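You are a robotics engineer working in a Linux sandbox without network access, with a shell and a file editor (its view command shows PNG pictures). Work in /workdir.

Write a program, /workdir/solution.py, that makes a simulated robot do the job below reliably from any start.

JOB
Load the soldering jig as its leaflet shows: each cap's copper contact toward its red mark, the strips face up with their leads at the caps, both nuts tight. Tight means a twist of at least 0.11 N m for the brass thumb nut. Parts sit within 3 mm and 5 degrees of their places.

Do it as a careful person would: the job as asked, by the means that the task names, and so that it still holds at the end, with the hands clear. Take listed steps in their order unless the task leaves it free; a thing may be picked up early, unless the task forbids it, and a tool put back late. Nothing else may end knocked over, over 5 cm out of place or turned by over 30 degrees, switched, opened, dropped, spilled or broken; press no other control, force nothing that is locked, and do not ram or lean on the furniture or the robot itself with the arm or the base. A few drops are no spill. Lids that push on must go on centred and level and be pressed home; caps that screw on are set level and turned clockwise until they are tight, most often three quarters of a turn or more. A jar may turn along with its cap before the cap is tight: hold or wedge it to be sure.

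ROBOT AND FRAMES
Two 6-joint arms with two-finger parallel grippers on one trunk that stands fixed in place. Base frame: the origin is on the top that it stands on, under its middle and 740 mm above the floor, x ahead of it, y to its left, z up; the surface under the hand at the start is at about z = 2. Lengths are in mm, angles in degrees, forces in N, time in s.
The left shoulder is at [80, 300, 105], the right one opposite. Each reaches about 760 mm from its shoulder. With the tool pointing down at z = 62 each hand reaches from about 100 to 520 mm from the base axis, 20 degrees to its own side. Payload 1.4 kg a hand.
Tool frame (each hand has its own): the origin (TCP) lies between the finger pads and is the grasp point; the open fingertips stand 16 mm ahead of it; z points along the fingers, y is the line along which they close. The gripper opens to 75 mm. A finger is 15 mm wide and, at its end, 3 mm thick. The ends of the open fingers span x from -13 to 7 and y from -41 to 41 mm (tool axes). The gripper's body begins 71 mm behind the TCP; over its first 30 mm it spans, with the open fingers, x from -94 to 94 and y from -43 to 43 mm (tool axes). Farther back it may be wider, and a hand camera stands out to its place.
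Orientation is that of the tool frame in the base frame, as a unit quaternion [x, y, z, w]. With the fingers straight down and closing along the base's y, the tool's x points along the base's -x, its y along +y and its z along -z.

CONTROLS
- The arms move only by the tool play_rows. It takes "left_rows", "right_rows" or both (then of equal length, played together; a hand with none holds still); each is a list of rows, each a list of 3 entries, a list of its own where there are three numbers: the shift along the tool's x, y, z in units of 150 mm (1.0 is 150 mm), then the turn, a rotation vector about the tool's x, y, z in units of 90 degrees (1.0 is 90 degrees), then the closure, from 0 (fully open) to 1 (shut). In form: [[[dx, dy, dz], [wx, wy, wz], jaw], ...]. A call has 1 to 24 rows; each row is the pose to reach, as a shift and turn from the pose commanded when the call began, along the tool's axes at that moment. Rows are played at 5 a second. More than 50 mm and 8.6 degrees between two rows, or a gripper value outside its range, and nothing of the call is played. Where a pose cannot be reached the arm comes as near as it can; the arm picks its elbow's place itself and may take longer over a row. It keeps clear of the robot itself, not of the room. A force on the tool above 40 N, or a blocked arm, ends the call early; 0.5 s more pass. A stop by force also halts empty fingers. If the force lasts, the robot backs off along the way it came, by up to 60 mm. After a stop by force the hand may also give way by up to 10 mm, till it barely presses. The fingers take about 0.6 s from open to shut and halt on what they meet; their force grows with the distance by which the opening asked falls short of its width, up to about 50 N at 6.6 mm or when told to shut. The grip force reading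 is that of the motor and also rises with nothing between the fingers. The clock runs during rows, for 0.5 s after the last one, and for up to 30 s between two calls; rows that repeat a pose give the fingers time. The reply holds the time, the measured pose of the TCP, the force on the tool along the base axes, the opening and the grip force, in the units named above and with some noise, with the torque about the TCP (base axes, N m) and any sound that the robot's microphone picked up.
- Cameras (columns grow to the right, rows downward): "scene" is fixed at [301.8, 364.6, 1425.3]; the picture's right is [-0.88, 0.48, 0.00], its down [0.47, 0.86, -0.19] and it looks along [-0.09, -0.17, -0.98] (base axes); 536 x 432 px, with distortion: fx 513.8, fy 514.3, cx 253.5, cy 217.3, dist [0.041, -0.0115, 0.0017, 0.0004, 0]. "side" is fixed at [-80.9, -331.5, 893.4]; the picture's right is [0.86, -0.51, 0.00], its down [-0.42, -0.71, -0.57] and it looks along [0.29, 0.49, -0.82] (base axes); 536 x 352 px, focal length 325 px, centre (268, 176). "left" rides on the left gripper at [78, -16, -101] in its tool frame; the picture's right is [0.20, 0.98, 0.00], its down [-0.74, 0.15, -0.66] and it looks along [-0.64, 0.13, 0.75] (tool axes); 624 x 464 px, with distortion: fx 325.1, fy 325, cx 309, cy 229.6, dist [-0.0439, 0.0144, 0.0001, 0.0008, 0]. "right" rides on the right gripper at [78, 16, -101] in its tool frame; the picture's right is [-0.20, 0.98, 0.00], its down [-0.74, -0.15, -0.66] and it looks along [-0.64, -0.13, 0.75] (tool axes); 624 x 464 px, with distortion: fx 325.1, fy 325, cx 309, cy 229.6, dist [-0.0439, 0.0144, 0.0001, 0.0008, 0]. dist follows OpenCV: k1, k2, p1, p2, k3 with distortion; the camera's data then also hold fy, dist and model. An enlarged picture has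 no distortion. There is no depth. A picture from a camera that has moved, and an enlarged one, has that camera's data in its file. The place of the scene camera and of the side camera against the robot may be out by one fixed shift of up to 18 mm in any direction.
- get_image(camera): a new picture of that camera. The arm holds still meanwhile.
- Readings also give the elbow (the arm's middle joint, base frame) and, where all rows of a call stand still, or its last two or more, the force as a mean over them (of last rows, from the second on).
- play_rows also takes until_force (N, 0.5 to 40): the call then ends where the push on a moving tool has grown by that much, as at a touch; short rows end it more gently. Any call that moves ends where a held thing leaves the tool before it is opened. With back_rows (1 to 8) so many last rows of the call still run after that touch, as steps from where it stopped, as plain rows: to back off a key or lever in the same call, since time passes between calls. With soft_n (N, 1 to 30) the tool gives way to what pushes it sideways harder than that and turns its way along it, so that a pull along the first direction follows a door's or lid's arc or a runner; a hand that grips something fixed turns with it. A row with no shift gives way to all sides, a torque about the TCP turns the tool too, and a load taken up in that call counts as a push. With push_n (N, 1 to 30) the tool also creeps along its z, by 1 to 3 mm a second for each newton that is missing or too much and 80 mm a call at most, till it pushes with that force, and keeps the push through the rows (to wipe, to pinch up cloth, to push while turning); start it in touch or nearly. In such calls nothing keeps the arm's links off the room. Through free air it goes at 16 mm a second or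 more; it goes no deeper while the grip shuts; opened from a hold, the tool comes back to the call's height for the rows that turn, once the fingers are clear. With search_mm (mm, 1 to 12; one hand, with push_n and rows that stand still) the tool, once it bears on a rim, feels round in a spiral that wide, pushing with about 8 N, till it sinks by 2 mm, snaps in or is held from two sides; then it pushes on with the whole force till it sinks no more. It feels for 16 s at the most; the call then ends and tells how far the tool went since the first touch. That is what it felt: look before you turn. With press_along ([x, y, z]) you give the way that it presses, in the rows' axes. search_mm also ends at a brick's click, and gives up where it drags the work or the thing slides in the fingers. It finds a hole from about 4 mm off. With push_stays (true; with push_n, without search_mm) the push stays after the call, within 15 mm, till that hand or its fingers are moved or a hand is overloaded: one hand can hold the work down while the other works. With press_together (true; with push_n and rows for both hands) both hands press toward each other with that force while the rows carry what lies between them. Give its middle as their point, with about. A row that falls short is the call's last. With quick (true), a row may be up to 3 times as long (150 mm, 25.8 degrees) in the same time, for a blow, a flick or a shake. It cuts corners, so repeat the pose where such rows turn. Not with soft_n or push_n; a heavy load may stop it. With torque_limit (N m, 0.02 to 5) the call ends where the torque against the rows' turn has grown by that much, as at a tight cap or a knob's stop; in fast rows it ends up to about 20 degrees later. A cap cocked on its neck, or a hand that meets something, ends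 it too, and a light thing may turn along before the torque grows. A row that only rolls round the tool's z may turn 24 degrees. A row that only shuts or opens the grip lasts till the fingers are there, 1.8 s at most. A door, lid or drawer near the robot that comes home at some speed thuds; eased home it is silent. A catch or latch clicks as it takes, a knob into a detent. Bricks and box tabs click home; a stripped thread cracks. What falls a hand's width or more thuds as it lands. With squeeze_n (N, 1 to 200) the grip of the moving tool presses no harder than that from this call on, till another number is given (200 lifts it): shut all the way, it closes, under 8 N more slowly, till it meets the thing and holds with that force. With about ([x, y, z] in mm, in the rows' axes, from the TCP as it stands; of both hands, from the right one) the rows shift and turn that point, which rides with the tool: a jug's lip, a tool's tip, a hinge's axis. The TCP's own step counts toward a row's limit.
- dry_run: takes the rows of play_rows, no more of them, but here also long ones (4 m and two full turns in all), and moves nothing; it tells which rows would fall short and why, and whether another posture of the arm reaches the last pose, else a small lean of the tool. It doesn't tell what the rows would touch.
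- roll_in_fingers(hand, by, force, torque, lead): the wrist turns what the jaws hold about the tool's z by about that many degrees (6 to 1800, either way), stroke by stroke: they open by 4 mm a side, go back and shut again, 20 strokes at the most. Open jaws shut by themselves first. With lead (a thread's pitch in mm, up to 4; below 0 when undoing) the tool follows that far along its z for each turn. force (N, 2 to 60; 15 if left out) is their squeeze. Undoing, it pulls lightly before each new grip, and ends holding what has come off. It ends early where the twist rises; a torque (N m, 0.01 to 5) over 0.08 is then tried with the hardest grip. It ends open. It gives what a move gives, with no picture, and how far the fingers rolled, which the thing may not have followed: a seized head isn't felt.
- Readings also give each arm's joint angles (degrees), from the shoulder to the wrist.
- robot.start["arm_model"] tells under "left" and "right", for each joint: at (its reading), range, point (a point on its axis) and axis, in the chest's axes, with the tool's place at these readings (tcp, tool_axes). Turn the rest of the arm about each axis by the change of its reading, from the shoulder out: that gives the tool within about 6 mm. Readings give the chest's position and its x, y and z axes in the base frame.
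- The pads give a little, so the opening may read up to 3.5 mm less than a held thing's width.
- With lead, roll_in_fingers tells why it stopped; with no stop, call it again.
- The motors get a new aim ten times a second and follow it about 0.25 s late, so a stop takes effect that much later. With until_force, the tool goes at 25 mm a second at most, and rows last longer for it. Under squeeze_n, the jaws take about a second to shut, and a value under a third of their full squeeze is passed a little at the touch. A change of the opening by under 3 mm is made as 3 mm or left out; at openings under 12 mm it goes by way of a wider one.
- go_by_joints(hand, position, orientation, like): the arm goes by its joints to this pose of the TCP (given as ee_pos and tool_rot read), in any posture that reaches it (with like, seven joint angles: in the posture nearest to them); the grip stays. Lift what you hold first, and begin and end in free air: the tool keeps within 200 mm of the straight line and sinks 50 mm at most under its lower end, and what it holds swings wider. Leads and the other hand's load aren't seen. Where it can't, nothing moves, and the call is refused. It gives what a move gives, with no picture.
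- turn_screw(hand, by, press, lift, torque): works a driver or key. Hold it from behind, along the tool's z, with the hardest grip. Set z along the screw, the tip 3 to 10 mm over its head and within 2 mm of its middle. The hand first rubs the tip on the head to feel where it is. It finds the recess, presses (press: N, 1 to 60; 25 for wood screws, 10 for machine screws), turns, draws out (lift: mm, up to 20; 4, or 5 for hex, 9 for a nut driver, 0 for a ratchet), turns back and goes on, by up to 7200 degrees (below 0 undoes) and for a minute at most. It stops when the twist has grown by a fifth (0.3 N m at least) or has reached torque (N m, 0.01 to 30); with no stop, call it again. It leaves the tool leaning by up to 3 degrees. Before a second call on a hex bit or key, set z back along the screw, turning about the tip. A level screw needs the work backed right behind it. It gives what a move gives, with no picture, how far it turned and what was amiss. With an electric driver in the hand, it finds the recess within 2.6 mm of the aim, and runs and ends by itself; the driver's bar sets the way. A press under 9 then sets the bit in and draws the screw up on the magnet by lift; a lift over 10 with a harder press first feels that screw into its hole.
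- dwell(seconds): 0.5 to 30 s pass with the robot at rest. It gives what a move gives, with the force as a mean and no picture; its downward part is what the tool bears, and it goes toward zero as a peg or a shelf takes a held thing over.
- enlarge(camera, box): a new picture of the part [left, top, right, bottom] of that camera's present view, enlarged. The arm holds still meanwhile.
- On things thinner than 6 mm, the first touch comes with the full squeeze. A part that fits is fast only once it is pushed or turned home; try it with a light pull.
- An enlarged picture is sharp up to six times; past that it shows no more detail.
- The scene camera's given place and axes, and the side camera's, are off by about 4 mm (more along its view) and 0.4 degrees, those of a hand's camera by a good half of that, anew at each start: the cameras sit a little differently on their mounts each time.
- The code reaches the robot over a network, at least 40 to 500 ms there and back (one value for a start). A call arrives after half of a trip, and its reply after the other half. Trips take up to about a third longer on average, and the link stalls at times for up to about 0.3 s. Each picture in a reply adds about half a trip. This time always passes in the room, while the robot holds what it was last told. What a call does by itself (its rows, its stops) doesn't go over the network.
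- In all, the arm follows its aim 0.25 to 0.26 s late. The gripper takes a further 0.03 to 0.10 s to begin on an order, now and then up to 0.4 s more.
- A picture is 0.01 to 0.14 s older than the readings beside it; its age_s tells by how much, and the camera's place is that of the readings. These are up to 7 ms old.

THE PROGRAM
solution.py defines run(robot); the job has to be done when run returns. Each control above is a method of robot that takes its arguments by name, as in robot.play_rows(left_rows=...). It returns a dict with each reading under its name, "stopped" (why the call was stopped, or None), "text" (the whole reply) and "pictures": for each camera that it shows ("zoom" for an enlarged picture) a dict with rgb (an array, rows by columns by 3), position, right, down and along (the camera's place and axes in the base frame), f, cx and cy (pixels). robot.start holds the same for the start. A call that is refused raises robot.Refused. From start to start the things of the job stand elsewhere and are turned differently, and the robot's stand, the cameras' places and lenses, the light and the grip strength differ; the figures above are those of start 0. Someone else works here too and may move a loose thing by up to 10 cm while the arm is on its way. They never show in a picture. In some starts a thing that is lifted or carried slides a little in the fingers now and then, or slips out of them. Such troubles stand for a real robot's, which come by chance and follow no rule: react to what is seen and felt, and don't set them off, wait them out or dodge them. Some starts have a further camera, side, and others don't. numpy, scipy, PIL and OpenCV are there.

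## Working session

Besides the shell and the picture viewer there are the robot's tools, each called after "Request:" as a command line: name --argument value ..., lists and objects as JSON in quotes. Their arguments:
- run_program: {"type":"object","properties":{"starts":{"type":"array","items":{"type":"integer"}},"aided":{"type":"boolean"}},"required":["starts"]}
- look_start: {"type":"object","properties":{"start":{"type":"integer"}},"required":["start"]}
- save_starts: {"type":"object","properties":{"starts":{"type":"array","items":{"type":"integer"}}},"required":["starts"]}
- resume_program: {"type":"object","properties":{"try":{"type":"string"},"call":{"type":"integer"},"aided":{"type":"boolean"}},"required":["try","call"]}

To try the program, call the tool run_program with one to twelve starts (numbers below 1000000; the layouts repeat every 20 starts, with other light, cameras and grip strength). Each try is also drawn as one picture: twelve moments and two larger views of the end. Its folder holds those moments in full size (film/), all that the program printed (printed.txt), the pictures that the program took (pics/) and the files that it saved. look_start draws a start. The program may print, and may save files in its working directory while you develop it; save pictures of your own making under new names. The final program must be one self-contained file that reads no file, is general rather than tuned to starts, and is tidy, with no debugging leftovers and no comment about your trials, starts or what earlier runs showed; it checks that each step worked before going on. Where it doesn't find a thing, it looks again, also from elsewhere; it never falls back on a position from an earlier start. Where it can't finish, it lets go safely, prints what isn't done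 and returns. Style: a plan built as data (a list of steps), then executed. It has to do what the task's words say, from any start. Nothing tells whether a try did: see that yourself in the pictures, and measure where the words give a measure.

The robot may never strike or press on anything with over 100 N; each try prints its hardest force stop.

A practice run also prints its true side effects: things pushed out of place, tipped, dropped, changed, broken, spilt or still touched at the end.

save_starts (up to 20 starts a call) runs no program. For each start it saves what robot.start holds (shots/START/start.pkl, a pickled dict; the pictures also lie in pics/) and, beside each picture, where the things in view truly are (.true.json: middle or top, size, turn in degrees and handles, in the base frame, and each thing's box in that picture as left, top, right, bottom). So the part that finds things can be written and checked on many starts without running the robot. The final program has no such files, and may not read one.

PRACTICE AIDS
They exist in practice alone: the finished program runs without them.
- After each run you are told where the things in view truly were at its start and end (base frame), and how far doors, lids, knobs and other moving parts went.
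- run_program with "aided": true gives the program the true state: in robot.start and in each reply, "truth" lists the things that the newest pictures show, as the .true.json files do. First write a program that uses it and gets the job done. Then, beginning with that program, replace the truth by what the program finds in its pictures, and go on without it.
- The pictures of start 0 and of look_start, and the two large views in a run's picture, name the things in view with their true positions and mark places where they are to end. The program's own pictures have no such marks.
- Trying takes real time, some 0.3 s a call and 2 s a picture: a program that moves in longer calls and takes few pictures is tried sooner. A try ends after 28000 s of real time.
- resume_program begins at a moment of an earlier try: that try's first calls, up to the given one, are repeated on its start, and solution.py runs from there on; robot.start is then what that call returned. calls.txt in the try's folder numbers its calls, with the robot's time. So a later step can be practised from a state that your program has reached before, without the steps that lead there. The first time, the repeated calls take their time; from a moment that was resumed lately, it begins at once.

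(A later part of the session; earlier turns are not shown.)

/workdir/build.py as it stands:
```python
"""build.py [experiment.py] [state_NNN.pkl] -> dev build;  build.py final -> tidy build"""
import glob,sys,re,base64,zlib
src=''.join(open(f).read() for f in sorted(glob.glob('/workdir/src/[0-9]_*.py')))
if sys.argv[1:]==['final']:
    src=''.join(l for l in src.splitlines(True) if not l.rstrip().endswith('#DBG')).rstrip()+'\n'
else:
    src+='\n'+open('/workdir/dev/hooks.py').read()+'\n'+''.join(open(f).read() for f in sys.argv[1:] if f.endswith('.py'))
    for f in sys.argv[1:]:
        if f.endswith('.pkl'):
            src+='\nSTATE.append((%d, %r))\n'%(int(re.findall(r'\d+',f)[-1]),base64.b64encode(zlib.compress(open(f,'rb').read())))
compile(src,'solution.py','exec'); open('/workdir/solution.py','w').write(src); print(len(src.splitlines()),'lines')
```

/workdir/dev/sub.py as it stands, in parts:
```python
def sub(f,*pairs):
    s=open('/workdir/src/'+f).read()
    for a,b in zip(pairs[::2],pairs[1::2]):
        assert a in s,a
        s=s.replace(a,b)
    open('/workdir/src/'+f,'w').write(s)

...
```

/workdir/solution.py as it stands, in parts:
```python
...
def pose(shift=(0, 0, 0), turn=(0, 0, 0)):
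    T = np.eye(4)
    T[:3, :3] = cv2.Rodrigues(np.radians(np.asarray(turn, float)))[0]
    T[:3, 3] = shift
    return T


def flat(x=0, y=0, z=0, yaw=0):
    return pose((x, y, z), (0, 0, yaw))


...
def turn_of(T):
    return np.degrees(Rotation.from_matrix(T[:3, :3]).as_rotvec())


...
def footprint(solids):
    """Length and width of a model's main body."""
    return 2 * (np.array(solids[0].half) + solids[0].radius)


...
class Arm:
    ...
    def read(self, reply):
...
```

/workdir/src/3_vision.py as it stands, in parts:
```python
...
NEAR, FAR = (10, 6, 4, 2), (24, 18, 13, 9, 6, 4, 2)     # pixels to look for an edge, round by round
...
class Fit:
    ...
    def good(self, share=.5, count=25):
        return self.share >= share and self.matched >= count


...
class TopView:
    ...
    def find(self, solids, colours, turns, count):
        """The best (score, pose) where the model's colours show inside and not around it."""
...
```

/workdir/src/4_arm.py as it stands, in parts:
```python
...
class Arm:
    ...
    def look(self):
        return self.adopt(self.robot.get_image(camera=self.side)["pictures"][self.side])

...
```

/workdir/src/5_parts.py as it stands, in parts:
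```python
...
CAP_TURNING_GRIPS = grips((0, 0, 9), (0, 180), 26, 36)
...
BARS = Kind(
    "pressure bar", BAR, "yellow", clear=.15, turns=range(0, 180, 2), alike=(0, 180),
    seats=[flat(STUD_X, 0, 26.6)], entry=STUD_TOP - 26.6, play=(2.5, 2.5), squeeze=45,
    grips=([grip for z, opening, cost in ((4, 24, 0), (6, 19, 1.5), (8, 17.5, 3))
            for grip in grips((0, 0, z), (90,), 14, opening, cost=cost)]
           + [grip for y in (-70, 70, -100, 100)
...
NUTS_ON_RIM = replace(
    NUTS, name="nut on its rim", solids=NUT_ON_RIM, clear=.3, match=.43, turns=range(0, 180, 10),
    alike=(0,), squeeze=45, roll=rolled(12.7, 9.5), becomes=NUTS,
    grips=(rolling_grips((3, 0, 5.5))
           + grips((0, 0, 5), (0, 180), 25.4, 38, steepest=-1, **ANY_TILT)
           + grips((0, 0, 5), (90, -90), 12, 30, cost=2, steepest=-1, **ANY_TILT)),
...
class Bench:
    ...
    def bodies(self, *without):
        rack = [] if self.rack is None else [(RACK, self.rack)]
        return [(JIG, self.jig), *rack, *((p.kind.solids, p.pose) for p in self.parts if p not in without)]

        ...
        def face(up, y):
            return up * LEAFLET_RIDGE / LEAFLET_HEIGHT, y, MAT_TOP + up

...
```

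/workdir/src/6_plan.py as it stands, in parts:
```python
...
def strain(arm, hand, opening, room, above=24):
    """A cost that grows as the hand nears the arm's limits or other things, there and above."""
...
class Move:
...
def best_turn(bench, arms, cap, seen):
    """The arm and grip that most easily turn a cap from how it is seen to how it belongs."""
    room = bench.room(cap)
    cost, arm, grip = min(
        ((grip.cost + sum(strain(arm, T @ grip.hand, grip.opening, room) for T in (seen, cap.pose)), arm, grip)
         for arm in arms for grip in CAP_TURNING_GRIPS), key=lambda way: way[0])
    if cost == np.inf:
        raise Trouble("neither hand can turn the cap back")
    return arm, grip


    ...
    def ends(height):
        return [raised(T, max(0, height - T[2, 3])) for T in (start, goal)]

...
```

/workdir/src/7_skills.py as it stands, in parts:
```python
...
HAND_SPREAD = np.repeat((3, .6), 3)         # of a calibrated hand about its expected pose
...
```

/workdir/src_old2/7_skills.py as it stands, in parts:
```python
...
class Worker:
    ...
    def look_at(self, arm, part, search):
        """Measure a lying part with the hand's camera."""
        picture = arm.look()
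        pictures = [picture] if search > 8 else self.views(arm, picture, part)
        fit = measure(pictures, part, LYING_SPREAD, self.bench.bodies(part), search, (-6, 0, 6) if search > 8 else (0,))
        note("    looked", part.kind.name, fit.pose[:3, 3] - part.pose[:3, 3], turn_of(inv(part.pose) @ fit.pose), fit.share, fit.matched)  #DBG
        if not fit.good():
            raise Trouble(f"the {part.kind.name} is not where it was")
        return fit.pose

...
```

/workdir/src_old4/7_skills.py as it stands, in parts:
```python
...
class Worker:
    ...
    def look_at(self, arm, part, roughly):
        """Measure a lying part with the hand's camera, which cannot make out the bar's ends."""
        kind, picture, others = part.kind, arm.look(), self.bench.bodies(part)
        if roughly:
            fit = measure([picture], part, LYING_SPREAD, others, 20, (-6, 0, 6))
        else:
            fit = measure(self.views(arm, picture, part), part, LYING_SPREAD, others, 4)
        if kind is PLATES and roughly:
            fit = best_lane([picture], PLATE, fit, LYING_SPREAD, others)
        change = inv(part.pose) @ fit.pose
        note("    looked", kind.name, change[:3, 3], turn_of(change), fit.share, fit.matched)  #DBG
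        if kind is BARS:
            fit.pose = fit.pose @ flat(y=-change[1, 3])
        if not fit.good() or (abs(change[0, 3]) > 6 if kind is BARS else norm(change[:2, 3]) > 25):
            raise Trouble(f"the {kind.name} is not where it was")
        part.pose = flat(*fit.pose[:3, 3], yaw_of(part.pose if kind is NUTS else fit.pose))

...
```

```bash
cd /workdir && cat src/7_skills.py; cat dev/hooks.py dev/full.py dev/sumup.py dev/sub.py
```

```text
# ------------------------------------------------------------------------------ skills

HAND_SPREAD = np.repeat((3, .6), 3)         # of a calibrated hand about its expected pose
LYING_SPREAD = (10, 10, 1.5, .5, .5, 10)    # of a part that lies on something
HELD_SPREAD = (4, .4, 2, 1, 4, 1)           # of a part in the fingers, in the hand's axes
SWAY = np.array([.5, 1, 1, 0, -1, -1, -.5, 0])
NUDGES = ((0, 0), (0, 0), (.9, 0), (-.9, 0), (0, .9), (0, -.9))     # for each try at a seat
SNUG, TIGHT = .1, .2                        # N m on a nut; the job asks for 0.11


class Worker:
    """The two arms at the bench. One works at a time while the other is parked."""

    def __init__(self, robot):
        self.robot, self.bench = robot, Bench(robot)
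        self.arms = [Arm(robot, side) for side in SIDES]
        self.parked = set()

    # ---- getting about

    def park(self, arm):
        """Draw the arm in and swing it out to its own side."""
        if arm in self.parked:
            return
        arm.set_out()
        drawn_in, home = (hand_at_rest(arm.side, azimuth, 200, 130)
                          for azimuth in (np.clip(arm.joints[0], -45, 45), 105 * SIDES[arm.side]))
        route = [arm.calibration.joints(drawn_in)]
        if self.bench.leaflet is not None:
            route = route_to(arm, drawn_in, self.bench.room(), round(arm.width))
        arm.follow(route + [arm.calibration.joints(home)], rest=0)
        arm.forget_aim()
        self.parked.add(arm)

    def park_all(self):
        for arm in self.arms:
            self.park(arm)

    def travel(self, arm, hand, move=None, **options):
        """Go to a pose by a clear route; with a move, its part is in the fingers."""
        for other in self.arms:
            if other is not arm:
                self.park(other)
        self.parked.discard(arm)
        arm.set_out()
        room, load = self.bench.room(move and move.part), move and (move.part.kind, move.hold)
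        arm.follow(route_to(arm, hand, room, round(arm.width), load, **options))

    def withdraw(self):
        """Let go, lift and park whichever hand is at work."""
        for arm in self.arms:
            if arm not in self.parked:
                arm.set_opening(min(arm.width + 10, FULL_OPENING))
                arm.lift(30)
                self.park(arm)

    # ---- looking about

    def safe_views(self, arm, xs, ys, marks):
        """Hand poses high over the mat, with their joints and the marks that each one shows."""
        room, picture = self.bench.room(), arm.look()
        for x, y, yaw, pitch in itertools.product(xs, ys, range(-150, 181, 30), (-15, 15)):
            hand = self.bench.jig @ hand_pose((x, y, 115), yaw, pitch)
            joints, picture.pose = arm.calibration.joints(hand), hand @ arm.mount
            if joint_margin(joints) > 5 and room.gap(arm_cloud(arm, joints, FULL_OPENING)) > 30:
                yield hand, joints, picture.shows(marks) & (norm(marks - picture.eye, axis=1) < 380)

    def sight_jig(self, arm, picture, calibrated=True):
        """Correct the hand's pose, and with it the picture's, by where the jig shows."""
        hand, jig, (solids, others) = arm.hand, self.bench.jig, self.bench.landmarks()
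        find = functools.partial(locate, [picture], solids, others=others, pivot=hand)
        fit = find(jig, HAND_SPREAD, reaches=NEAR) if calibrated else Fit(jig)
        if not fit.good(.58, 140):
            if calibrated:
                fit = find(jig, 2 * HAND_SPREAD, search=12, reaches=FAR)
            else:
                fit = max((find(jig @ flat(y=y), 6 * HAND_SPREAD, search=30, turns=(-6, -2, 2, 6), reaches=FAR)
                           for y in range(-45, 46, 15)), key=Fit.score)
                fit = best_lane([picture], solids, fit, 6 * HAND_SPREAD, others, hand)
            if not fit.good(.65, 300):
                note("    jig NOT seen", (jig @ inv(fit.pose) @ hand - hand)[:3, 3], turn_of(jig @ inv(fit.pose)), fit.share, fit.matched)  #DBG
                return
        note("    jig seen", (jig @ inv(fit.pose) @ hand - hand)[:3, 3], turn_of(jig @ inv(fit.pose)), fit.share, fit.matched)  #DBG
        arm.calibration.learn(arm.joints, jig @ inv(fit.pose) @ hand)
        picture.pose = arm.hand @ arm.mount

    def calibrate(self, arm):
        """Sight the jig in postures that differ as much as they can."""
        marks = apply(self.bench.jig, [(x, y, 20) for x in (-20, 45, 175) for y in range(-130, 131, 26)])
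        views = [(hand, joints * (2, 1, 1, 1, 1, .6)) for hand, joints, shown
                 in self.safe_views(arm, (-60, 20, 100), range(-260, 261, 65), marks) if shown.mean() > .45]
        note("    views", len(views))  #DBG
        sightings, used = arm.calibration.sightings, []
        while views and len(used) < 12 and len(sightings) < 5:
            middle = np.mean([posture for _, posture in views], 0)
            novelty = [min((norm(posture - other) for other in used), default=-norm(posture - middle))
                       for _, posture in views]
            hand, posture = views.pop(int(np.argmax(novelty)))
            used.append(posture)
            with contextlib.suppress(NoWay):
                self.travel(arm, hand, heights=(115, 140))
                self.sight_jig(arm, arm.look(), calibrated=False)
        if len(sightings) < 4:
            raise Trouble(f"the {arm.side} camera could not make out the jig")

    def take_stock(self, kinds=()):
        """Check the seats of these kinds, and look afresh for all parts that are not in theirs."""
        self.park_all()
        self.bench.inspect(kinds)
        self.bench.survey([kind for kind in KINDS if self.bench.free_seats(kind)])

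    def search(self, kind):
        """Look for missing parts with the hands' cameras, first where the scene camera is blind."""
        bench = self.bench
        marks = apply(bench.jig, grid(*(range(*ends, 30) for ends in bench.AREA), [10]))
        eye = bench.overview.eye
        blind = first_hits([(LEAFLET, bench.leaflet)], eye, marks - eye)[1] < 1
        worth = np.where(blind | ~bench.overview.shows(marks), 5., 1)
        views = [(arm, hand, shown) for arm in self.arms for hand, _, shown
                 in self.safe_views(arm, range(-60, 341, 80), range(-450, 451, 100), marks)]
        for _ in range(12):
            arm, hand, shown = max(views, key=lambda view: worth @ view[2])
            worth[shown] /= 20
            with contextlib.suppress(NoWay):
                arm.set_opening(FULL_OPENING)
                self.travel(arm, hand, heights=(115, 140))
                picture = arm.look()
                bench.spot(kind, [picture], functools.partial(arm.look_closer, picture))
            if bench.loose(kind) or not bench.missing(kind):
                return
        raise Trouble(f"a {kind.name} was not found")

    # ---- taking

    def views(self, arm, picture, part):
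        """The pictures from the hand that measure a part best."""
        if part.kind in (PLATES, BARS):
            return [picture]
        middle = apply(arm.hand, (15, 0, 0)) if part.kind is STRIPS else part.pose[:3, 3]
        close = arm.look_closer(picture, middle + [(x, y, 0) for x in span(42) for y in span(42)])
        return [picture, close] if part.kind is STRIPS else [close]

    def look_at(self, arm, part, roughly):
        """Measure a lying part with the hand's camera, which cannot make out the bar's ends."""
        kind, picture, others = part.kind, arm.look(), self.bench.bodies(part)
        if roughly:
            fit = measure([picture], part, LYING_SPREAD, others, 20, (-6, 0, 6))
        else:
            fit = measure(self.views(arm, picture, part), part, LYING_SPREAD, others, 4)
        if kind is PLATES and roughly:
            fit = best_lane([picture], PLATE, fit, LYING_SPREAD, others)
        change = inv(part.pose) @ fit.pose
        note("    looked", kind.name, change[:3, 3], turn_of(change), fit.share, fit.matched)  #DBG
        if kind is BARS:
            fit.pose = fit.pose @ flat(y=-change[1, 3])
        if not fit.good(kind.match - .05) or (abs(change[0, 3]) > 6 if kind is BARS else norm(change[:2, 3]) > 25):
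            raise Trouble(f"the {kind.name} is not where it was")
        part.pose = flat(*fit.pose[:3, 3], yaw_of(part.pose if kind in (NUTS, UPTURNED_NUTS) else fit.pose))

    def fetch(self, move):
        """Take a part and lift it."""
        arm, grip, part, kind = move.arm, move.grip, move.part, move.part.kind
        part.pose, room = move.origin, self.bench.room(part)

        def over(height):
            return arm.within_reach(raised(part.pose @ grip.hand, kind.height - grip.hand[2, 3] + height))

        near = arm.calibration.joints(over(12))
        arm.set_opening(max([grip.opening] + [opening for opening in (40, 55, FULL_OPENING)
                                              if room.gap(arm_cloud(arm, near, opening)) > 5]))
        self.travel(arm, over(25))
        self.look_at(arm, part, roughly=True)
        change = inv(move.origin) @ part.pose
        if norm(change[:2, 3]) > 6 or abs(yaw_of(change)) > 10:
            if strain(arm, part.pose @ grip.hand, grip.opening, room) == np.inf:
                raise Trouble(f"the {kind.name} lies otherwise than it did")
            self.travel(arm, over(25))
        arm.line(over(12))
        self.look_at(arm, part, roughly=False)
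        grasp = part.pose @ grip.hand
        arm.set_opening(grip.opening)
        arm.settle(over(6), 1.5)
        arm.line(grasp, step=4)
        note("    at grasp", (inv(grasp) @ arm.hand)[:3, 3], turn_of(inv(grasp) @ arm.hand), arm.force)  #DBG
        short = (arm.hand - grasp)[2, 3]
        if short > 2 and arm.force[2] < 4:
            arm.line(raised(grasp, 1 - short))
        if (arm.hand - grasp)[2, 3] > 3:
            raise Trouble(f"the fingers met something beside the {kind.name}")
        arm.set_opening(0, kind.squeeze)
        note("    gripped", arm.width, arm.reply[f"{arm.side}_finger_force"], (inv(grasp) @ arm.hand)[:3, 3], turn_of(inv(grasp) @ arm.hand))  #DBG
        move.check_grip()
        move.hold = inv(arm.hand) @ part.pose
        move.hold[1, 3] = inv(grip.hand)[1, 3]
        engaged = any(kind.overlap(part.pose, self.bench.jig @ T) for T in kind.seats)
        part.seat = None
        arm.lift(15 + kind.entry * engaged, 5)
        move.check_grip()

    # ---- placing

    def look_held(self, move):
        """Measure the hand against the jig, and the part in the hand."""
        arm, part, others = move.arm, move.part, self.bench.bodies(move.part)
        move.check_grip()
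        picture = arm.look()
        part.pose = arm.hand @ move.hold
        self.sight_jig(arm, picture)
        hand = arm.hand
        part.pose = hand @ move.hold
        pictures = self.views(arm, picture, part)
        if part.kind is BARS:
            above = self.bench.scene(apply(part.pose, BARS.corners(15)))
            holes = locate([above], BAR_HOLES, part.pose, (3, 8, .3, .1, .1, .5), others, 14)
            note("    holes", (inv(part.pose) @ holes.pose)[:3, 3], holes.matched, holes.share)  #DBG
            if holes.matched >= 8:
                part.pose = part.pose @ flat(y=(inv(part.pose) @ holes.pose)[1, 3])
            above.cover(arm_cloud(arm, arm.joints, round(arm.width)))
            pictures.append(above)
        fit = measure(pictures, part, HELD_SPREAD, others, 0 if part.kind is BARS else 4, pivot=hand)
        note("    held", (inv(hand) @ fit.pose @ inv(move.hold))[:3, 3], turn_of(inv(hand) @ fit.pose @ inv(move.hold)), fit.share, fit.matched)  #DBG
        if not fit.good(.35):
            raise Trouble(f"the {part.kind.name} is not in the fingers as it was taken")
        part.pose, move.hold = fit.pose, inv(hand) @ fit.pose

    def line_up(self, move, place):
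        """Bring the held part to a pose in free air, by sight."""
        move.arm.line(move.hand_at(raised(place, 1.5)))
        self.look_held(move)
        move.arm.settle(move.hand_at(place), 1.2, move.part.kind.reach / 2)

    def feel_rim(self, move, place):
        """Touch the part down at a known height, which settles how far it is from the camera."""
        arm, kind = move.arm, move.part.kind
        self.line_up(move, raised(place, 3))
        hand = arm.touch_down(13)
        if hand is None:
            raise Trouble("the jig was not felt where it was seen")
        seen, eye = hand @ move.hold, (hand @ arm.mount)[:3, 3]
        nearest = np.clip(apply(inv(seen), eye)[0], *span(np.ptp(footprint(kind.solids)) / 2))
        ray = apply(seen, (nearest, 0, 0)) - eye
        felt = pose(ray * (place - seen)[2, 3] / ray[2]) @ seen
        note("    rim", (seen - place)[:3, 3], turn_of(inv(place) @ seen), arm.force)  #DBG
        move.hold = inv(hand) @ (levelled(felt) if kind is STRIPS else felt)

    def enter_recess(self, move, goal):
        """Set the part in tipped, slide its low edge to the wall and lay it level."""
        arm, kind = move.arm, move.part.kind
        _, lead, angle = best_tip(arm, kind, move.goal, move.grip, self.bench.room(move.part))
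        along, tilt = np.cross(UP, lead), functools.partial(tipped, kind, goal, lead)
        self.feel_rim(move, pose(kind.entry * UP - 3.5 * lead) @ goal)
        arm.settle(move.hand_at(tilt(angle, 1.8, 4)), 1.2, kind.reach / 2)
        steps = [(tilt(angle, 1.8, above), 0 * UP) for above in (2.7, 1.3, 0)]
        if kind is STRIPS:
            # Toward the caps first: the other way, a lead could drop behind a cap and drag it round.
            steps += [(tilt(angle, 1.8), -push * goal[:3, 0] - 2 * UP) for push in 3.5 * SWAY]
        steps += [(tilt(angle), push * lead - 1.5 * UP) for push in (0, 1, 2, 3, 3)]
        steps += [(tilt(angle * t), 3 * lead - 2 * UP) for t in np.linspace(1, 0, 7)]
        steps += [(goal, push * way - 2.5 * UP) for way in (along, lead) for push in 2 * SWAY]
        arm.press([(move.hand_at(T), force) for T, force in steps + [(goal, -4 * UP)]], rest=3)
        off = inv(goal) @ arm.unloaded_hand @ move.hold
        note("    entered", lead, angle, off[:3, 3], turn_of(off), arm.force, dev_truth(kind, goal))  #DBG
        return off[2, 3] < .1

    def enter_pins(self, move, goal):
        """Lower the part over its pins or studs, swaying it if it lands on top of them."""
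        arm, kind = move.arm, move.part.kind
        self.line_up(move, raised(goal, kind.entry + 3))
        hand = arm.touch_down(10, 1.5)
        if hand is not None:
            note("    blocked", (inv(goal) @ hand @ move.hold)[:3, 3], arm.force, dev_truth(kind, goal))  #DBG
            arm.press([(hand, push * way - 2.5 * UP) for way in np.eye(3)[:2] for push in 2 * SWAY])
            if arm.touch_down(5, 1.5) is not None:
                return False
        self.look_held(move)
        off = inv(goal) @ move.part.pose
        note("    engaged", off[:3, 3], turn_of(off), arm.force, dev_truth(kind, goal))  #DBG
        if off[2, 3] > kind.entry - 3.5 or tilt_of(off) > 1.3 + 40 / kind.reach:
            return False
        arm.line(raised(arm.hand, min(0, 3 - off[2, 3])), step=3)
        hand = arm.touch_down(9)
        note("    landed", None if hand is None else (inv(goal) @ hand @ move.hold)[:3, 3], arm.force, dev_truth(kind, goal))  #DBG
        height = -np.inf if hand is None else (hand @ move.hold - goal)[2, 3]
        if kind is NUTS and height < -5:
            move.part.kind = UPTURNED_NUTS
            raise Trouble("the nut finds no thread, so it is upside down")
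        return height < 3

    def seat(self, move):
        arm, kind = move.arm, move.part.kind
        self.travel(arm, move.hand_at(raised(move.goal, kind.entry + 14)), move)
        enter = self.enter_recess if kind.tip else self.enter_pins
        for nudge in NUDGES:
            if enter(move, flat(*nudge) @ move.goal):
                move.part.seat = move.seat
                return self.let_go(move, move.goal)
            arm.lift((move.goal - arm.hand @ move.hold)[2, 3] + kind.entry + 6, 3)
        raise Trouble(f"the {kind.name} did not go into its place")

    def set_down(self, move, place):
        self.travel(move.arm, move.hand_at(raised(place, 16)), move)
        move.check_grip()
        move.arm.settle(move.hand_at(raised(place, 7)), 2)
        move.arm.touch_down(14, 1.5, 2 if tilt_of(place) > 45 else 5)     # a push would roll it back
        self.let_go(move, place)

    def let_go(self, move, place):
        move.part.pose, move.hold = place, None
        move.arm.set_opening(move.grip.opening)
        move.arm.lift(move.part.kind.height - move.grip.hand[2, 3] + 12)

    def back_out(self, move):
        """After a mishap: put back what is still held, and take the hand away."""
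        if move.hold is not None and move.arm.width > move.grip.width - 4:
            try:
                move.arm.lift(15 + move.part.kind.entry)
                self.set_down(move, move.origin)
            except Trouble:
                if move.hold is not None and move.arm.width > move.grip.width - 4:
                    move.arm.touch_down(90, 3)
        self.withdraw()

    # ---- turning

    def reach_into_jig(self, arm, hand, opening):
        """Put open fingers around a part that is in its seat."""
        arm.set_opening(opening)
        self.travel(arm, raised(hand, 22))
        self.sight_jig(arm, arm.look())
        arm.settle(raised(hand, 12), 1.5)
        arm.line(hand, step=4)

    def turn_back(self, cap, yaw):
        """Turn a cap in its pocket from this yaw to its proper one."""
        seen = cap.pose @ flat(yaw=yaw)
        arm, grip = best_turn(self.bench, self.arms, cap, seen)
        self.reach_into_jig(arm, seen @ grip.hand, grip.opening)
        arm.set_opening(0, 12)
        Move(0, cap, arm, grip).check_grip()
        arm.line(cap.pose @ grip.hand)
        arm.set_opening(grip.opening)
        arm.lift(22)

    def stroke(self, arm, nut, yaws, squeeze, twist):
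        """Turn the nut through the yaws and go back open.

        Gives the angle at which the nut withstood the twist, or infinity if it never did.
        """
        def route(yaws):
            return [arm.calibration.joints(screw_pose(nut, yaw)) for yaw in yaws]

        arm.set_opening(0, squeeze)
        if abs(arm.width - NUTS.grips[0].width + 1) > 3:
            raise Trouble("the fingers missed the nut")
        start, withstood = yaw_of(arm.hand), False
        before = arm.torque[2]  #DBG
        try:
            arm.follow(route(yaws[1:]), rest=1, torque_limit=twist)
        except Stopped:
            withstood = "torque" in (arm.reply["stopped"] or "")
            if not withstood:
                raise
        turned = (start - yaw_of(arm.hand) + 90) % 360 - 90
        note("    stroke", twist, turned, withstood, (arm.hand - screw_pose(nut, 0))[:3, 3], arm.width, arm.force, before, arm.torque[2], nut.pose[2, 3], dev_truth(NUTS, nut.pose))  #DBG
        nut.pose[2, 3] = max(BAR_TOP, nut.pose[2, 3] - THREAD_LEAD * turned / 360)
        arm.set_opening(SCREW_OPENING)
        arm.restore_aim()
        arm.follow(route(np.linspace(yaws[0] - turned, yaws[0], int(abs(turned) / 7) + 2)))
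        return turned if withstood else np.inf


np.set_printoptions(precision=2, suppress=True, linewidth=170)
import pickle, time, os
DEV = dict(level=1, n=0, fits=True, robot=None, t0=time.time(), out='.')
def note(*a, level=1):
    if level <= DEV['level']:
        r = DEV['robot']
        a = [('[%d %4.0f]' % (r.n, time.time() - DEV['t0']) if r else ''), *[round(float(x), 2) if isinstance(x, float) else x for x in a]]
        if r:
            with open('notes.txt', 'a') as f: print(*a, file=f)
        if not r or level == 0: print(*a, flush=True)
def overlay(picture, edges_of, fit, s=1.5):
    gain = min(2., 110 / picture.rgb.mean())
    im = cv2.resize(np.clip(picture.rgb * gain, 0, 255).astype(np.uint8), None, fx=s, fy=s, interpolation=cv2.INTER_CUBIC)
    e = edges_of(picture, fit.pose)
    if len(e.uv):
        o, f = match_edges(picture, e, 2)
        for uv, ok in zip(e.uv, f & (abs(o) < 1.2)):
            cv2.circle(im, tuple(((uv + .5) * s - .5).round().astype(int)), 1, (0, 255, 0) if ok else (255, 0, 255), -1)
    return im
def name_of(solids): return 'JIG' if solids[0] is JIG[0] else next((k for k, v in globals().items() if v is solids and k.isupper()), 'X')
def dev_fit(pictures, edges_of, fit, solids, args):
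    DEV['last'] = (pictures, edges_of, fit)
    if DEV['fits']:
        DEV['n'] += 1
        ps = [dict({k: v for k, v in p.__dict__.items() if k not in ('rgb', 'log', 'hidden')}, rgb=cv2.imencode('.jpg', p.rgb, [1, 97])[1], hidden=cv2.imencode('.png', p.hidden)[1]) for p in pictures]
        args = dict(args, others=[(name_of(o), T) for o, T in args['others']], extra=[s.__dict__ for s in solids[len(JIG):]] if solids[0] is JIG[0] else [])
        pickle.dump((ps, args, fit.pose, fit.share), open('fit_%03d_%03d_%s.pkl' % (DEV['robot'].n, DEV['n'], name_of(solids)), 'wb'))
class Rec:
    """Counts calls and keeps the replies."""
    def __init__(s, robot, keep=True):
        s.r, s.start, s.Refused, s.n, s.keep = robot, robot.start, robot.Refused, 0, keep
        s.log = [('start', {}, robot.start)]; DEV['robot'] = s
    def __getattr__(s, name):
        def f(**k):
            r = getattr(s.r, name)(**k); s.n += 1
            s.log.append((name, k, r if s.keep else {a: b for a, b in r.items() if a != 'pictures'}))
            return r
        return f
    def save(s): pickle.dump(s.log, open('log.pkl', 'wb')); pickle.dump(TRACE, open('trace.pkl', 'wb'))
import io, base64, zlib, traceback
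def _named():
    d = {}
    for i, k in enumerate((*KINDS, NUTS_ON_RIM, UPTURNED_NUTS)):
        d['kind', i] = k
        for j, g in enumerate(k.grips): d['grip', i, j] = g
    for c in (Worker, Bench, Arm, Calibration, Part, Picture, Move): d['class', c.__name__] = c
    return d
def dump_state(w):
    ids = {id(v): k for k, v in _named().items()}; ids[id(w.robot)] = ('robot',)
    class P(pickle.Pickler):
        def persistent_id(s, o): return ids.get(id(o))
    keep = [a.reply for a in w.arms]; ov = w.bench.overview
    for a in w.arms: a.reply = {k: v for k, v in a.reply.items() if k != 'pictures'}
    w.bench.overview = None
    small = None if ov is None else {k: v for k, v in ov.__dict__.items() if k not in ('rgb', 'log', 'hidden')}
    f = io.BytesIO(); P(f).dump((w, small)); w.bench.overview = ov
    for a, r in zip(w.arms, keep): a.reply = r
    return f.getvalue()
def load_state(data, robot):
    named = _named(); named['robot',] = robot
    class U(pickle.Unpickler):
        def persistent_load(s, k): return named[k]
    w, small = U(io.BytesIO(data)).load()
    for a in w.arms:
        if not hasattr(a, 'target'): a.target = a.joints; a.bias = np.zeros(6)
        a.idle = 0.
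    if small: w.bench.overview = Picture.__new__(Picture); w.bench.overview.__dict__.update(small, hidden=np.zeros(small["size"][::-1], np.uint8))
    return w
def checkpoint(w, tag=''):
    n = w.robot.n
    open('state_%03d.pkl' % n, 'wb').write(dump_state(w)); note('== checkpoint', n, tag)
STATE = []
def resumed(R):
    if not STATE: return None
    ws = [(n, load_state(zlib.decompress(base64.b64decode(b)), R)) for n, b in STATE]
    now = R.dwell(seconds=.5)['time']
    n, w = min(ws, key=lambda nw: abs(max(a.reply['time'] for a in nw[1].arms) - now + 2)); R.n = n + 1
    return w
def truth(word, near=None):
    """Things of the newest reply that has a truth."""
    for l in DEV['robot'].log[::-1]:
        if 'truth' in l[2]:
            t = l[2]['truth']; t = t['things'] if isinstance(t, dict) else t
            t = [x for x in t if word in x['name']]
            if near is not None: t = sorted(t, key=lambda x: norm(np.array(x['centre'][:2]) - near[:2]))[:1]
            return [(x['centre'], x['yaw'], x['tilt'], x['foot_top_z']) for x in t]

TRACE = []
def dev_trace(a, options):
    TRACE.append(dict(n=DEV['robot'].n, side=a.side, aim=joints_for(a.side, a.aim), q=a.joints, bias=a.bias.copy(), trail=a.trail.copy(), opt=options,
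                      F=np.array(a.reply[a.side + '_contact_force']), M=np.array(a.reply[a.side + '_wrist_torque'])))
def extras(r): return {k: v for k, v in r.items() if v is not None and not k.startswith(('left_', 'right_', 'chest')) and k not in ('text', 'pictures', 'truth', 'time')}

def dev_truth(kind, T):
    if 'aided' not in DEV: return ''
    return truth(kind.family.name.split()[-1], T[:3, 3] - DEV['aided'])
def run(robot):
    R = Rec(robot, False); DEV['level'] = 2
    try:
        w = resumed(R) or Worker(R)
        for i, (name, step, *arguments) in enumerate(PLAN):
            if i < getattr(w, 'step', int(w.bench.jig is not None)): continue
            w.step = i; note('#', name)
            if 'truth' in robot.start and i: DEV['aided'] = w.bench.jig[:3, 3] - (50 * round((w.bench.jig[0, 3] - 205.5) / 50) + 205.5, 10 * round(w.bench.jig[1, 3] / 10), 0)
            step(w, *arguments)
            w.step = i + 1; checkpoint(w, name)
        note('ALL DONE', level=0)
    except Exception: note(traceback.format_exc(), level=0)
    finally: R.save()
"""sumup.py RUN: true end state and incidents of each try, from its log."""
import sys,glob,pickle,re,numpy as np
for d in sorted(glob.glob('/workdir/runs/%s*'%sys.argv[1])):
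    try: N=open(d+'/notes.txt').read().splitlines()
    except OSError: continue
    ent=[l for l in N if ' entered ' in l]; 
    print(d.split('/')[-1],'calls',N[-1][:12],'entered',len(ent),'engaged',sum(' engaged ' in l for l in N),'blocked',sum(' blocked ' in l for l in N),'notseen',sum('NOT seen' in l for l in N),'moves',sum('] move ' in l for l in N),'strokes',sum(' stroke ' in l for l in N))
    for l in N:
        if 'TROUBLE' in l or 'Error' in l or 'Trouble' in l: print('     ',l[:150])
def sub(f,*pairs):
    s=open('/workdir/src/'+f).read()
    for a,b in zip(pairs[::2],pairs[1::2]):
        assert a in s,a
        s=s.replace(a,b)
    open('/workdir/src/'+f,'w').write(s)

def cut(f,a,b,new):
    s=open('/workdir/src/'+f).read(); i=s.index(a); j=s.index(b,i) if b else len(s)
    open('/workdir/src/'+f,'w').write(s[:i]+new+s[j:])
```

```bash
cd /workdir && cp -r src src_old5 && cat > /tmp/w/e1.py <<'EOF'
import sys; sys.path.insert(0,'/workdir/dev')
from sub import *
sub('7_skills.py',
'''        """Measure a lying part with the hand's camera, which cannot make out the bar's ends."""
        kind, picture, others = part.kind, arm.look(), self.bench.bodies(part)
''',
'''        """Measure a lying part with the hand's camera.

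        The bar's ends, and a nut on its rim, are made out only by the scene camera.
        """
        if part.kind is NUTS_ON_RIM:
            return
        kind, picture, others = part.kind, arm.look(), self.bench.bodies(part)
''',
'''        if not fit.good(kind.match - .05) or (abs(change[0, 3]) > 6 if kind is BARS else norm(change[:2, 3]) > 25):
''',
'''        if not fit.good() or (abs(change[0, 3]) > 6 if kind is BARS else norm(change[:2, 3]) > 25):
''')
sub('5_parts.py','match=.43','match=.45')
EOF
python3 /tmp/w/e1.py; ls runs/032_start29/state_* | tail -8; ls runs/032_start23/state_* | tail -8; python3 build.py dev/full.py runs/032_start29/state_704.pkl; awk 'length>110' src/*.py | grep -v '#DBG' | wc -l;  awk 'length>100' src/*.py | grep -v '#DBG' | wc -l
```

```text
runs/032_start29/state_511.pkl
runs/032_start29/state_529.pkl
runs/032_start29/state_534.pkl
runs/032_start29/state_586.pkl
runs/032_start29/state_604.pkl
runs/032_start29/state_646.pkl
runs/032_start29/state_684.pkl
runs/032_start29/state_704.pkl
runs/032_start23/state_516.pkl
runs/032_start23/state_570.pkl
runs/032_start23/state_588.pkl
runs/032_start23/state_627.pkl
runs/032_start23/state_648.pkl
runs/032_start23/state_701.pkl
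runs/032_start23/state_729.pkl
runs/032_start23/state_763.pkl
2114 lines
5
72
```

Request:
resume_program --try "032_start29" --call 704 --aided true

```text
start 29: the program ran to its end; ended at 2317 s after 353 calls; force stops 0; side effects: none; picture: runs/035_start29/film.png
truly, at the start (base frame, mm): blue switch cap middle [252.0, 458.0, 8.0], turned -154.0 degrees; short led strip middle [309.0, -114.0, 27.0], turned 180.0 degrees; blue switch cap middle [306.0, 535.0, 8.0], turned -119.0 degrees; short led strip middle [309.0, -145.0, 27.0], turned 180.0 degrees; blue switch cap middle [349.0, 467.0, 8.0], turned 172.0 degrees; short led strip middle [309.0, -176.0, 27.0], turned 180.0 degrees; blue switch cap middle [480.0, 519.0, 8.0], turned 94.0 degrees; short led strip middle [309.0, -207.0, 27.0], turned 180.0 degrees; blue switch cap middle [453.0, 439.0, 8.0], turned -71.0 degrees; short led strip middle [309.0, -238.0, 27.0], turned 180.0 degrees; keeper plate middle [366.0, 356.0, 13.0], turned 4.0 degrees; pressure bar middle [371.0, -40.0, 9.0], turned 6.0 degrees; brass thumb nut middle [436.0, -201.0, 9.0], turned -8.0 degrees; brass thumb nut middle [497.0, -239.0, 9.0], turned 16.0 degrees; scrap tray middle [315.0, -420.0, 16.0], turned -87.0 degrees; reflector middle [325.0, -580.0, 144.0], turned -90.0 degrees
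truly, at the end (base frame, mm): blue switch cap middle [255.0, 36.0, 20.0], turned -180.0 degrees; short led strip middle [346.0, 244.0, 28.0], turned 180.0 degrees; blue switch cap middle [255.0, 88.0, 20.0], turned 180.0 degrees; short led strip middle [346.0, 192.0, 28.0], turned -180.0 degrees; blue switch cap middle [255.0, 140.0, 20.0], turned -180.0 degrees; short led strip middle [346.0, 140.0, 28.0], turned -180.0 degrees; blue switch cap middle [255.0, 244.0, 20.0], turned -179.0 degrees; short led strip middle [347.0, 36.0, 28.0], turned -180.0 degrees; blue switch cap middle [255.0, 192.0, 20.0], turned -180.0 degrees; short led strip middle [346.0, 88.0, 28.0], turned -180.0 degrees; keeper plate middle [249.0, 140.0, 28.0], turned -90.0 degrees; pressure bar middle [310.0, 140.0, 34.0], turned -90.0 degrees; brass thumb nut middle [309.0, 275.0, 47.0], turned -79.0 degrees; brass thumb nut middle [309.0, 5.0, 47.0], turned 7.0 degrees; reflector middle [325.0, -580.0, 144.0], turned -90.0 degrees; lens bezel middle [325.0, -580.0, 142.0], turned -90.0 degrees
[1057 1016] ALL DONE
```

```bash
cd /workdir && ls runs | tail -5 && python3 dev/sumup.py 035 && grep -n "move \|spotted\|TROUBLE\|gripped" runs/035_start29/notes.txt | cut -c1-200 | head -40
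```

```text
032_start38
032_start39
033_start29
034_start29
035_start29
035_start29 calls [1057 1016]  entered 0 engaged 1 blocked 0 notseen 0 moves 3 strokes 35
9:[721   17]   spotted nut on its rim 0.7 47 [ 157.96 -214.07    2.  ] -0.89 [([412.0, -74.0, 15.0], 87.0, 90, [-3.0, 33.0])]
11:[721   22] move nut on its rim None right 11.07 [ 157.96 -214.07    2.  ] to [ 170. -300.    2.] 25.4 [0. 0.]
15:[730   41]     gripped 25.0 40.6 [ 0.71 -0.45  0.89] [ 0.07 -0.07 -0.01]
33:[759   89]   spotted nut on its rim 0.7 47 [ 175.27 -297.51    2.06] 89.75 [([430.0, -156.0, 15.0], -1.0, 90, [-3.0, 33.0])]
35:[759   90] move nut on its rim None right 5.07 [ 175.27 -297.51    2.06] to [  30.83 -201.25    9.29] 25.4 [0.59 0.  ]
39:[768  106]     gripped 24.6 39.4 [-0.69  0.76  0.22] [-0.04  0.07  0.05]
57:[798  166]   spotted nut 0.96 55 [  17.29 -192.27    1.96] 2.76 [([273.0, -52.0, 9.0], 12.0, 0, [2.0, 15.0])]
59:[798  166] move nut 1 right 0.44 [  17.29 -192.27    1.96] to [  54.  -135.    46.2] 25.4 [0. 0.]
65:[810  185]     gripped 25.0 22.3 [ 1.21 -0.36  0.75] [-0.08  0.19  0.25]
```

View /workdir/runs/035_start29/film.png

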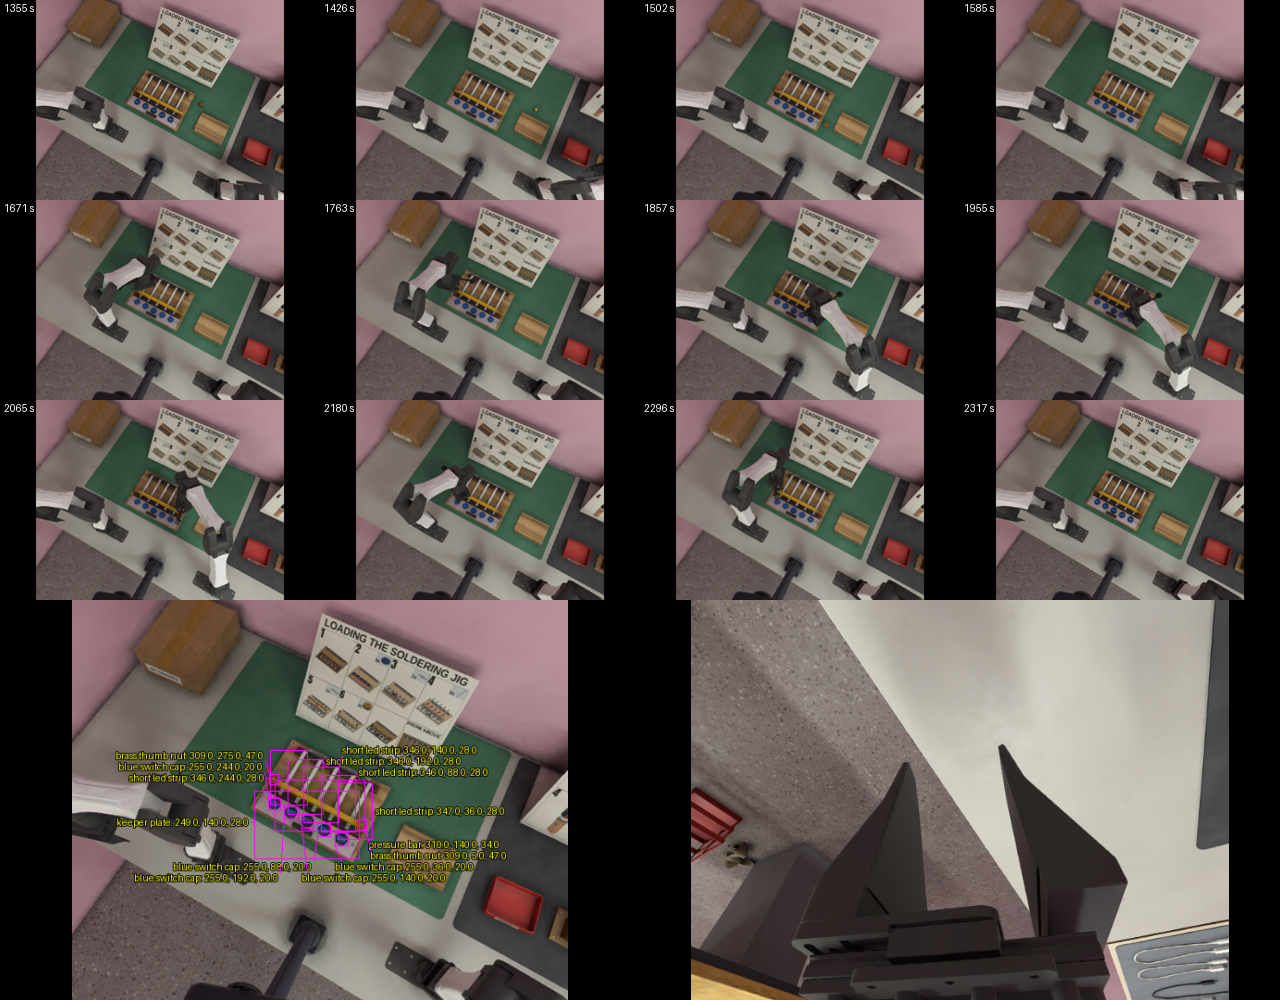

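```bash
cd /workdir && grep -n '.\{111,\}' src/*.py | grep -v '#DBG'; python3 build.py final; grep -n 'DBG\|note(\|checkpoint\|dev_\|truth\|open(' solution.py; python3 - <<'EOF'
import ast,re
src=open('/workdir/solution.py').read(); t=ast.parse(src)
names=set()
for n in ast.walk(t):
    if isinstance(n,(ast.FunctionDef,ast.ClassDef)): names.add(n.name)
    if isinstance(n,ast.Name) and isinstance(n.ctx,ast.Store): names.add(n.id)
    if isinstance(n,ast.arg): names.add(n.arg)
    if isinstance(n,ast.Attribute) and isinstance(n.ctx,ast.Store): names.add(n.attr)
    if isinstance(n,ast.alias): names.add((n.asname or n.name))
for n in sorted(names):
    if len(re.findall(r'\b'+re.escape(n)+r'\b',src))<2: print('once:',n)
# locals stored but never loaded
for f in ast.walk(t):
    if isinstance(f,ast.FunctionDef):
        st={n.id for n in ast.walk(f) if isinstance(n,ast.Name) and isinstance(n.ctx,ast.Store)}|{a.arg for a in f.args.args}
        ld={n.id for n in ast.walk(f) if isinstance(n,ast.Name) and isinstance(n.ctx,ast.Load)}
        u=st-ld-{'_','self'}
        if u: print(f.name,u)
EOF
python3 -m pyflakes solution.py 2>&1 | head
```

```text
src/3_vision.py:336:            body = cv2.boxPoints(((float(col), float(row)), footprint(solids) / self.cell + 4, yaws[row, col]))
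src/4_arm.py:242:        poses = [start @ pose(change[:3, 3] * t, turn_of(change) * t) for t in np.linspace(0, 1, count + 1)[1:]]
src/5_parts.py:264:        borders = [(face(up, s * (half - 5)), face(up, s * (half + 6))) for up in range(20, 220, 14) for s in (1, -1)]
src/6_plan.py:183:        ((grip.cost + sum(strain(arm, T @ grip.hand, grip.opening, room) for T in (seen, cap.pose)), arm, grip)
src/7_skills.py:77:                fit = max((find(jig @ flat(y=y), 6 * HAND_SPREAD, search=30, turns=(-6, -2, 2, 6), reaches=FAR)
1966 lines
python3.13: No module named pyflakes
```

```bash
cd /workdir && cat > /tmp/w/e2.py <<'EOF'
import sys; sys.path.insert(0,'/workdir/dev')
from sub import *
sub('3_vision.py',
'''            body = cv2.boxPoints(((float(col), float(row)), footprint(solids) / self.cell + 4, yaws[row, col]))
''','''            size = footprint(solids) / self.cell + 4
            body = cv2.boxPoints(((float(col), float(row)), size, yaws[row, col]))
''')
sub('4_arm.py',
'''        poses = [start @ pose(change[:3, 3] * t, turn_of(change) * t) for t in np.linspace(0, 1, count + 1)[1:]]
''','''        shares = np.linspace(0, 1, count + 1)[1:]
        poses = [start @ pose(change[:3, 3] * t, turn_of(change) * t) for t in shares]
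''')
sub('5_parts.py',
'''        borders = [(face(up, s * (half - 5)), face(up, s * (half + 6))) for up in range(20, 220, 14) for s in (1, -1)]
''','''        borders = [(face(up, s * (half - 5)), face(up, s * (half + 6)))
                   for up in range(20, 220, 14) for s in (1, -1)]
''')
sub('6_plan.py',
'''    room = bench.room(cap)
    cost, arm, grip = min(
        ((grip.cost + sum(strain(arm, T @ grip.hand, grip.opening, room) for T in (seen, cap.pose)), arm, grip)
         for arm in arms for grip in CAP_TURNING_GRIPS), key=lambda way: way[0])
    if cost == np.inf:
''','''    def cost(arm, grip):
        return grip.cost + sum(strain(arm, T @ grip.hand, grip.opening, room) for T in (seen, cap.pose))

    room = bench.room(cap)
    arm, grip = min(itertools.product(arms, CAP_TURNING_GRIPS), key=lambda way: cost(*way))
    if cost(arm, grip) == np.inf:
''')
sub('7_skills.py',
'''                fit = max((find(jig @ flat(y=y), 6 * HAND_SPREAD, search=30, turns=(-6, -2, 2, 6), reaches=FAR)
                           for y in range(-45, 46, 15)), key=Fit.score)
''','''                widely = dict(spread=6 * HAND_SPREAD, search=30, turns=(-6, -2, 2, 6), reaches=FAR)
                fit = max((find(jig @ flat(y=y), **widely) for y in range(-45, 46, 15)), key=Fit.score)
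''')
EOF
python3 /tmp/w/e2.py && python3 build.py final && grep -c '.\{111,\}' solution.py; grep -n 'DBG\|note(\|checkpoint\|dev_\|truth\|open(' solution.py; python3 -c "import solution; print(len(solution.PLAN))"
```

```text
1970 lines
0
13
```

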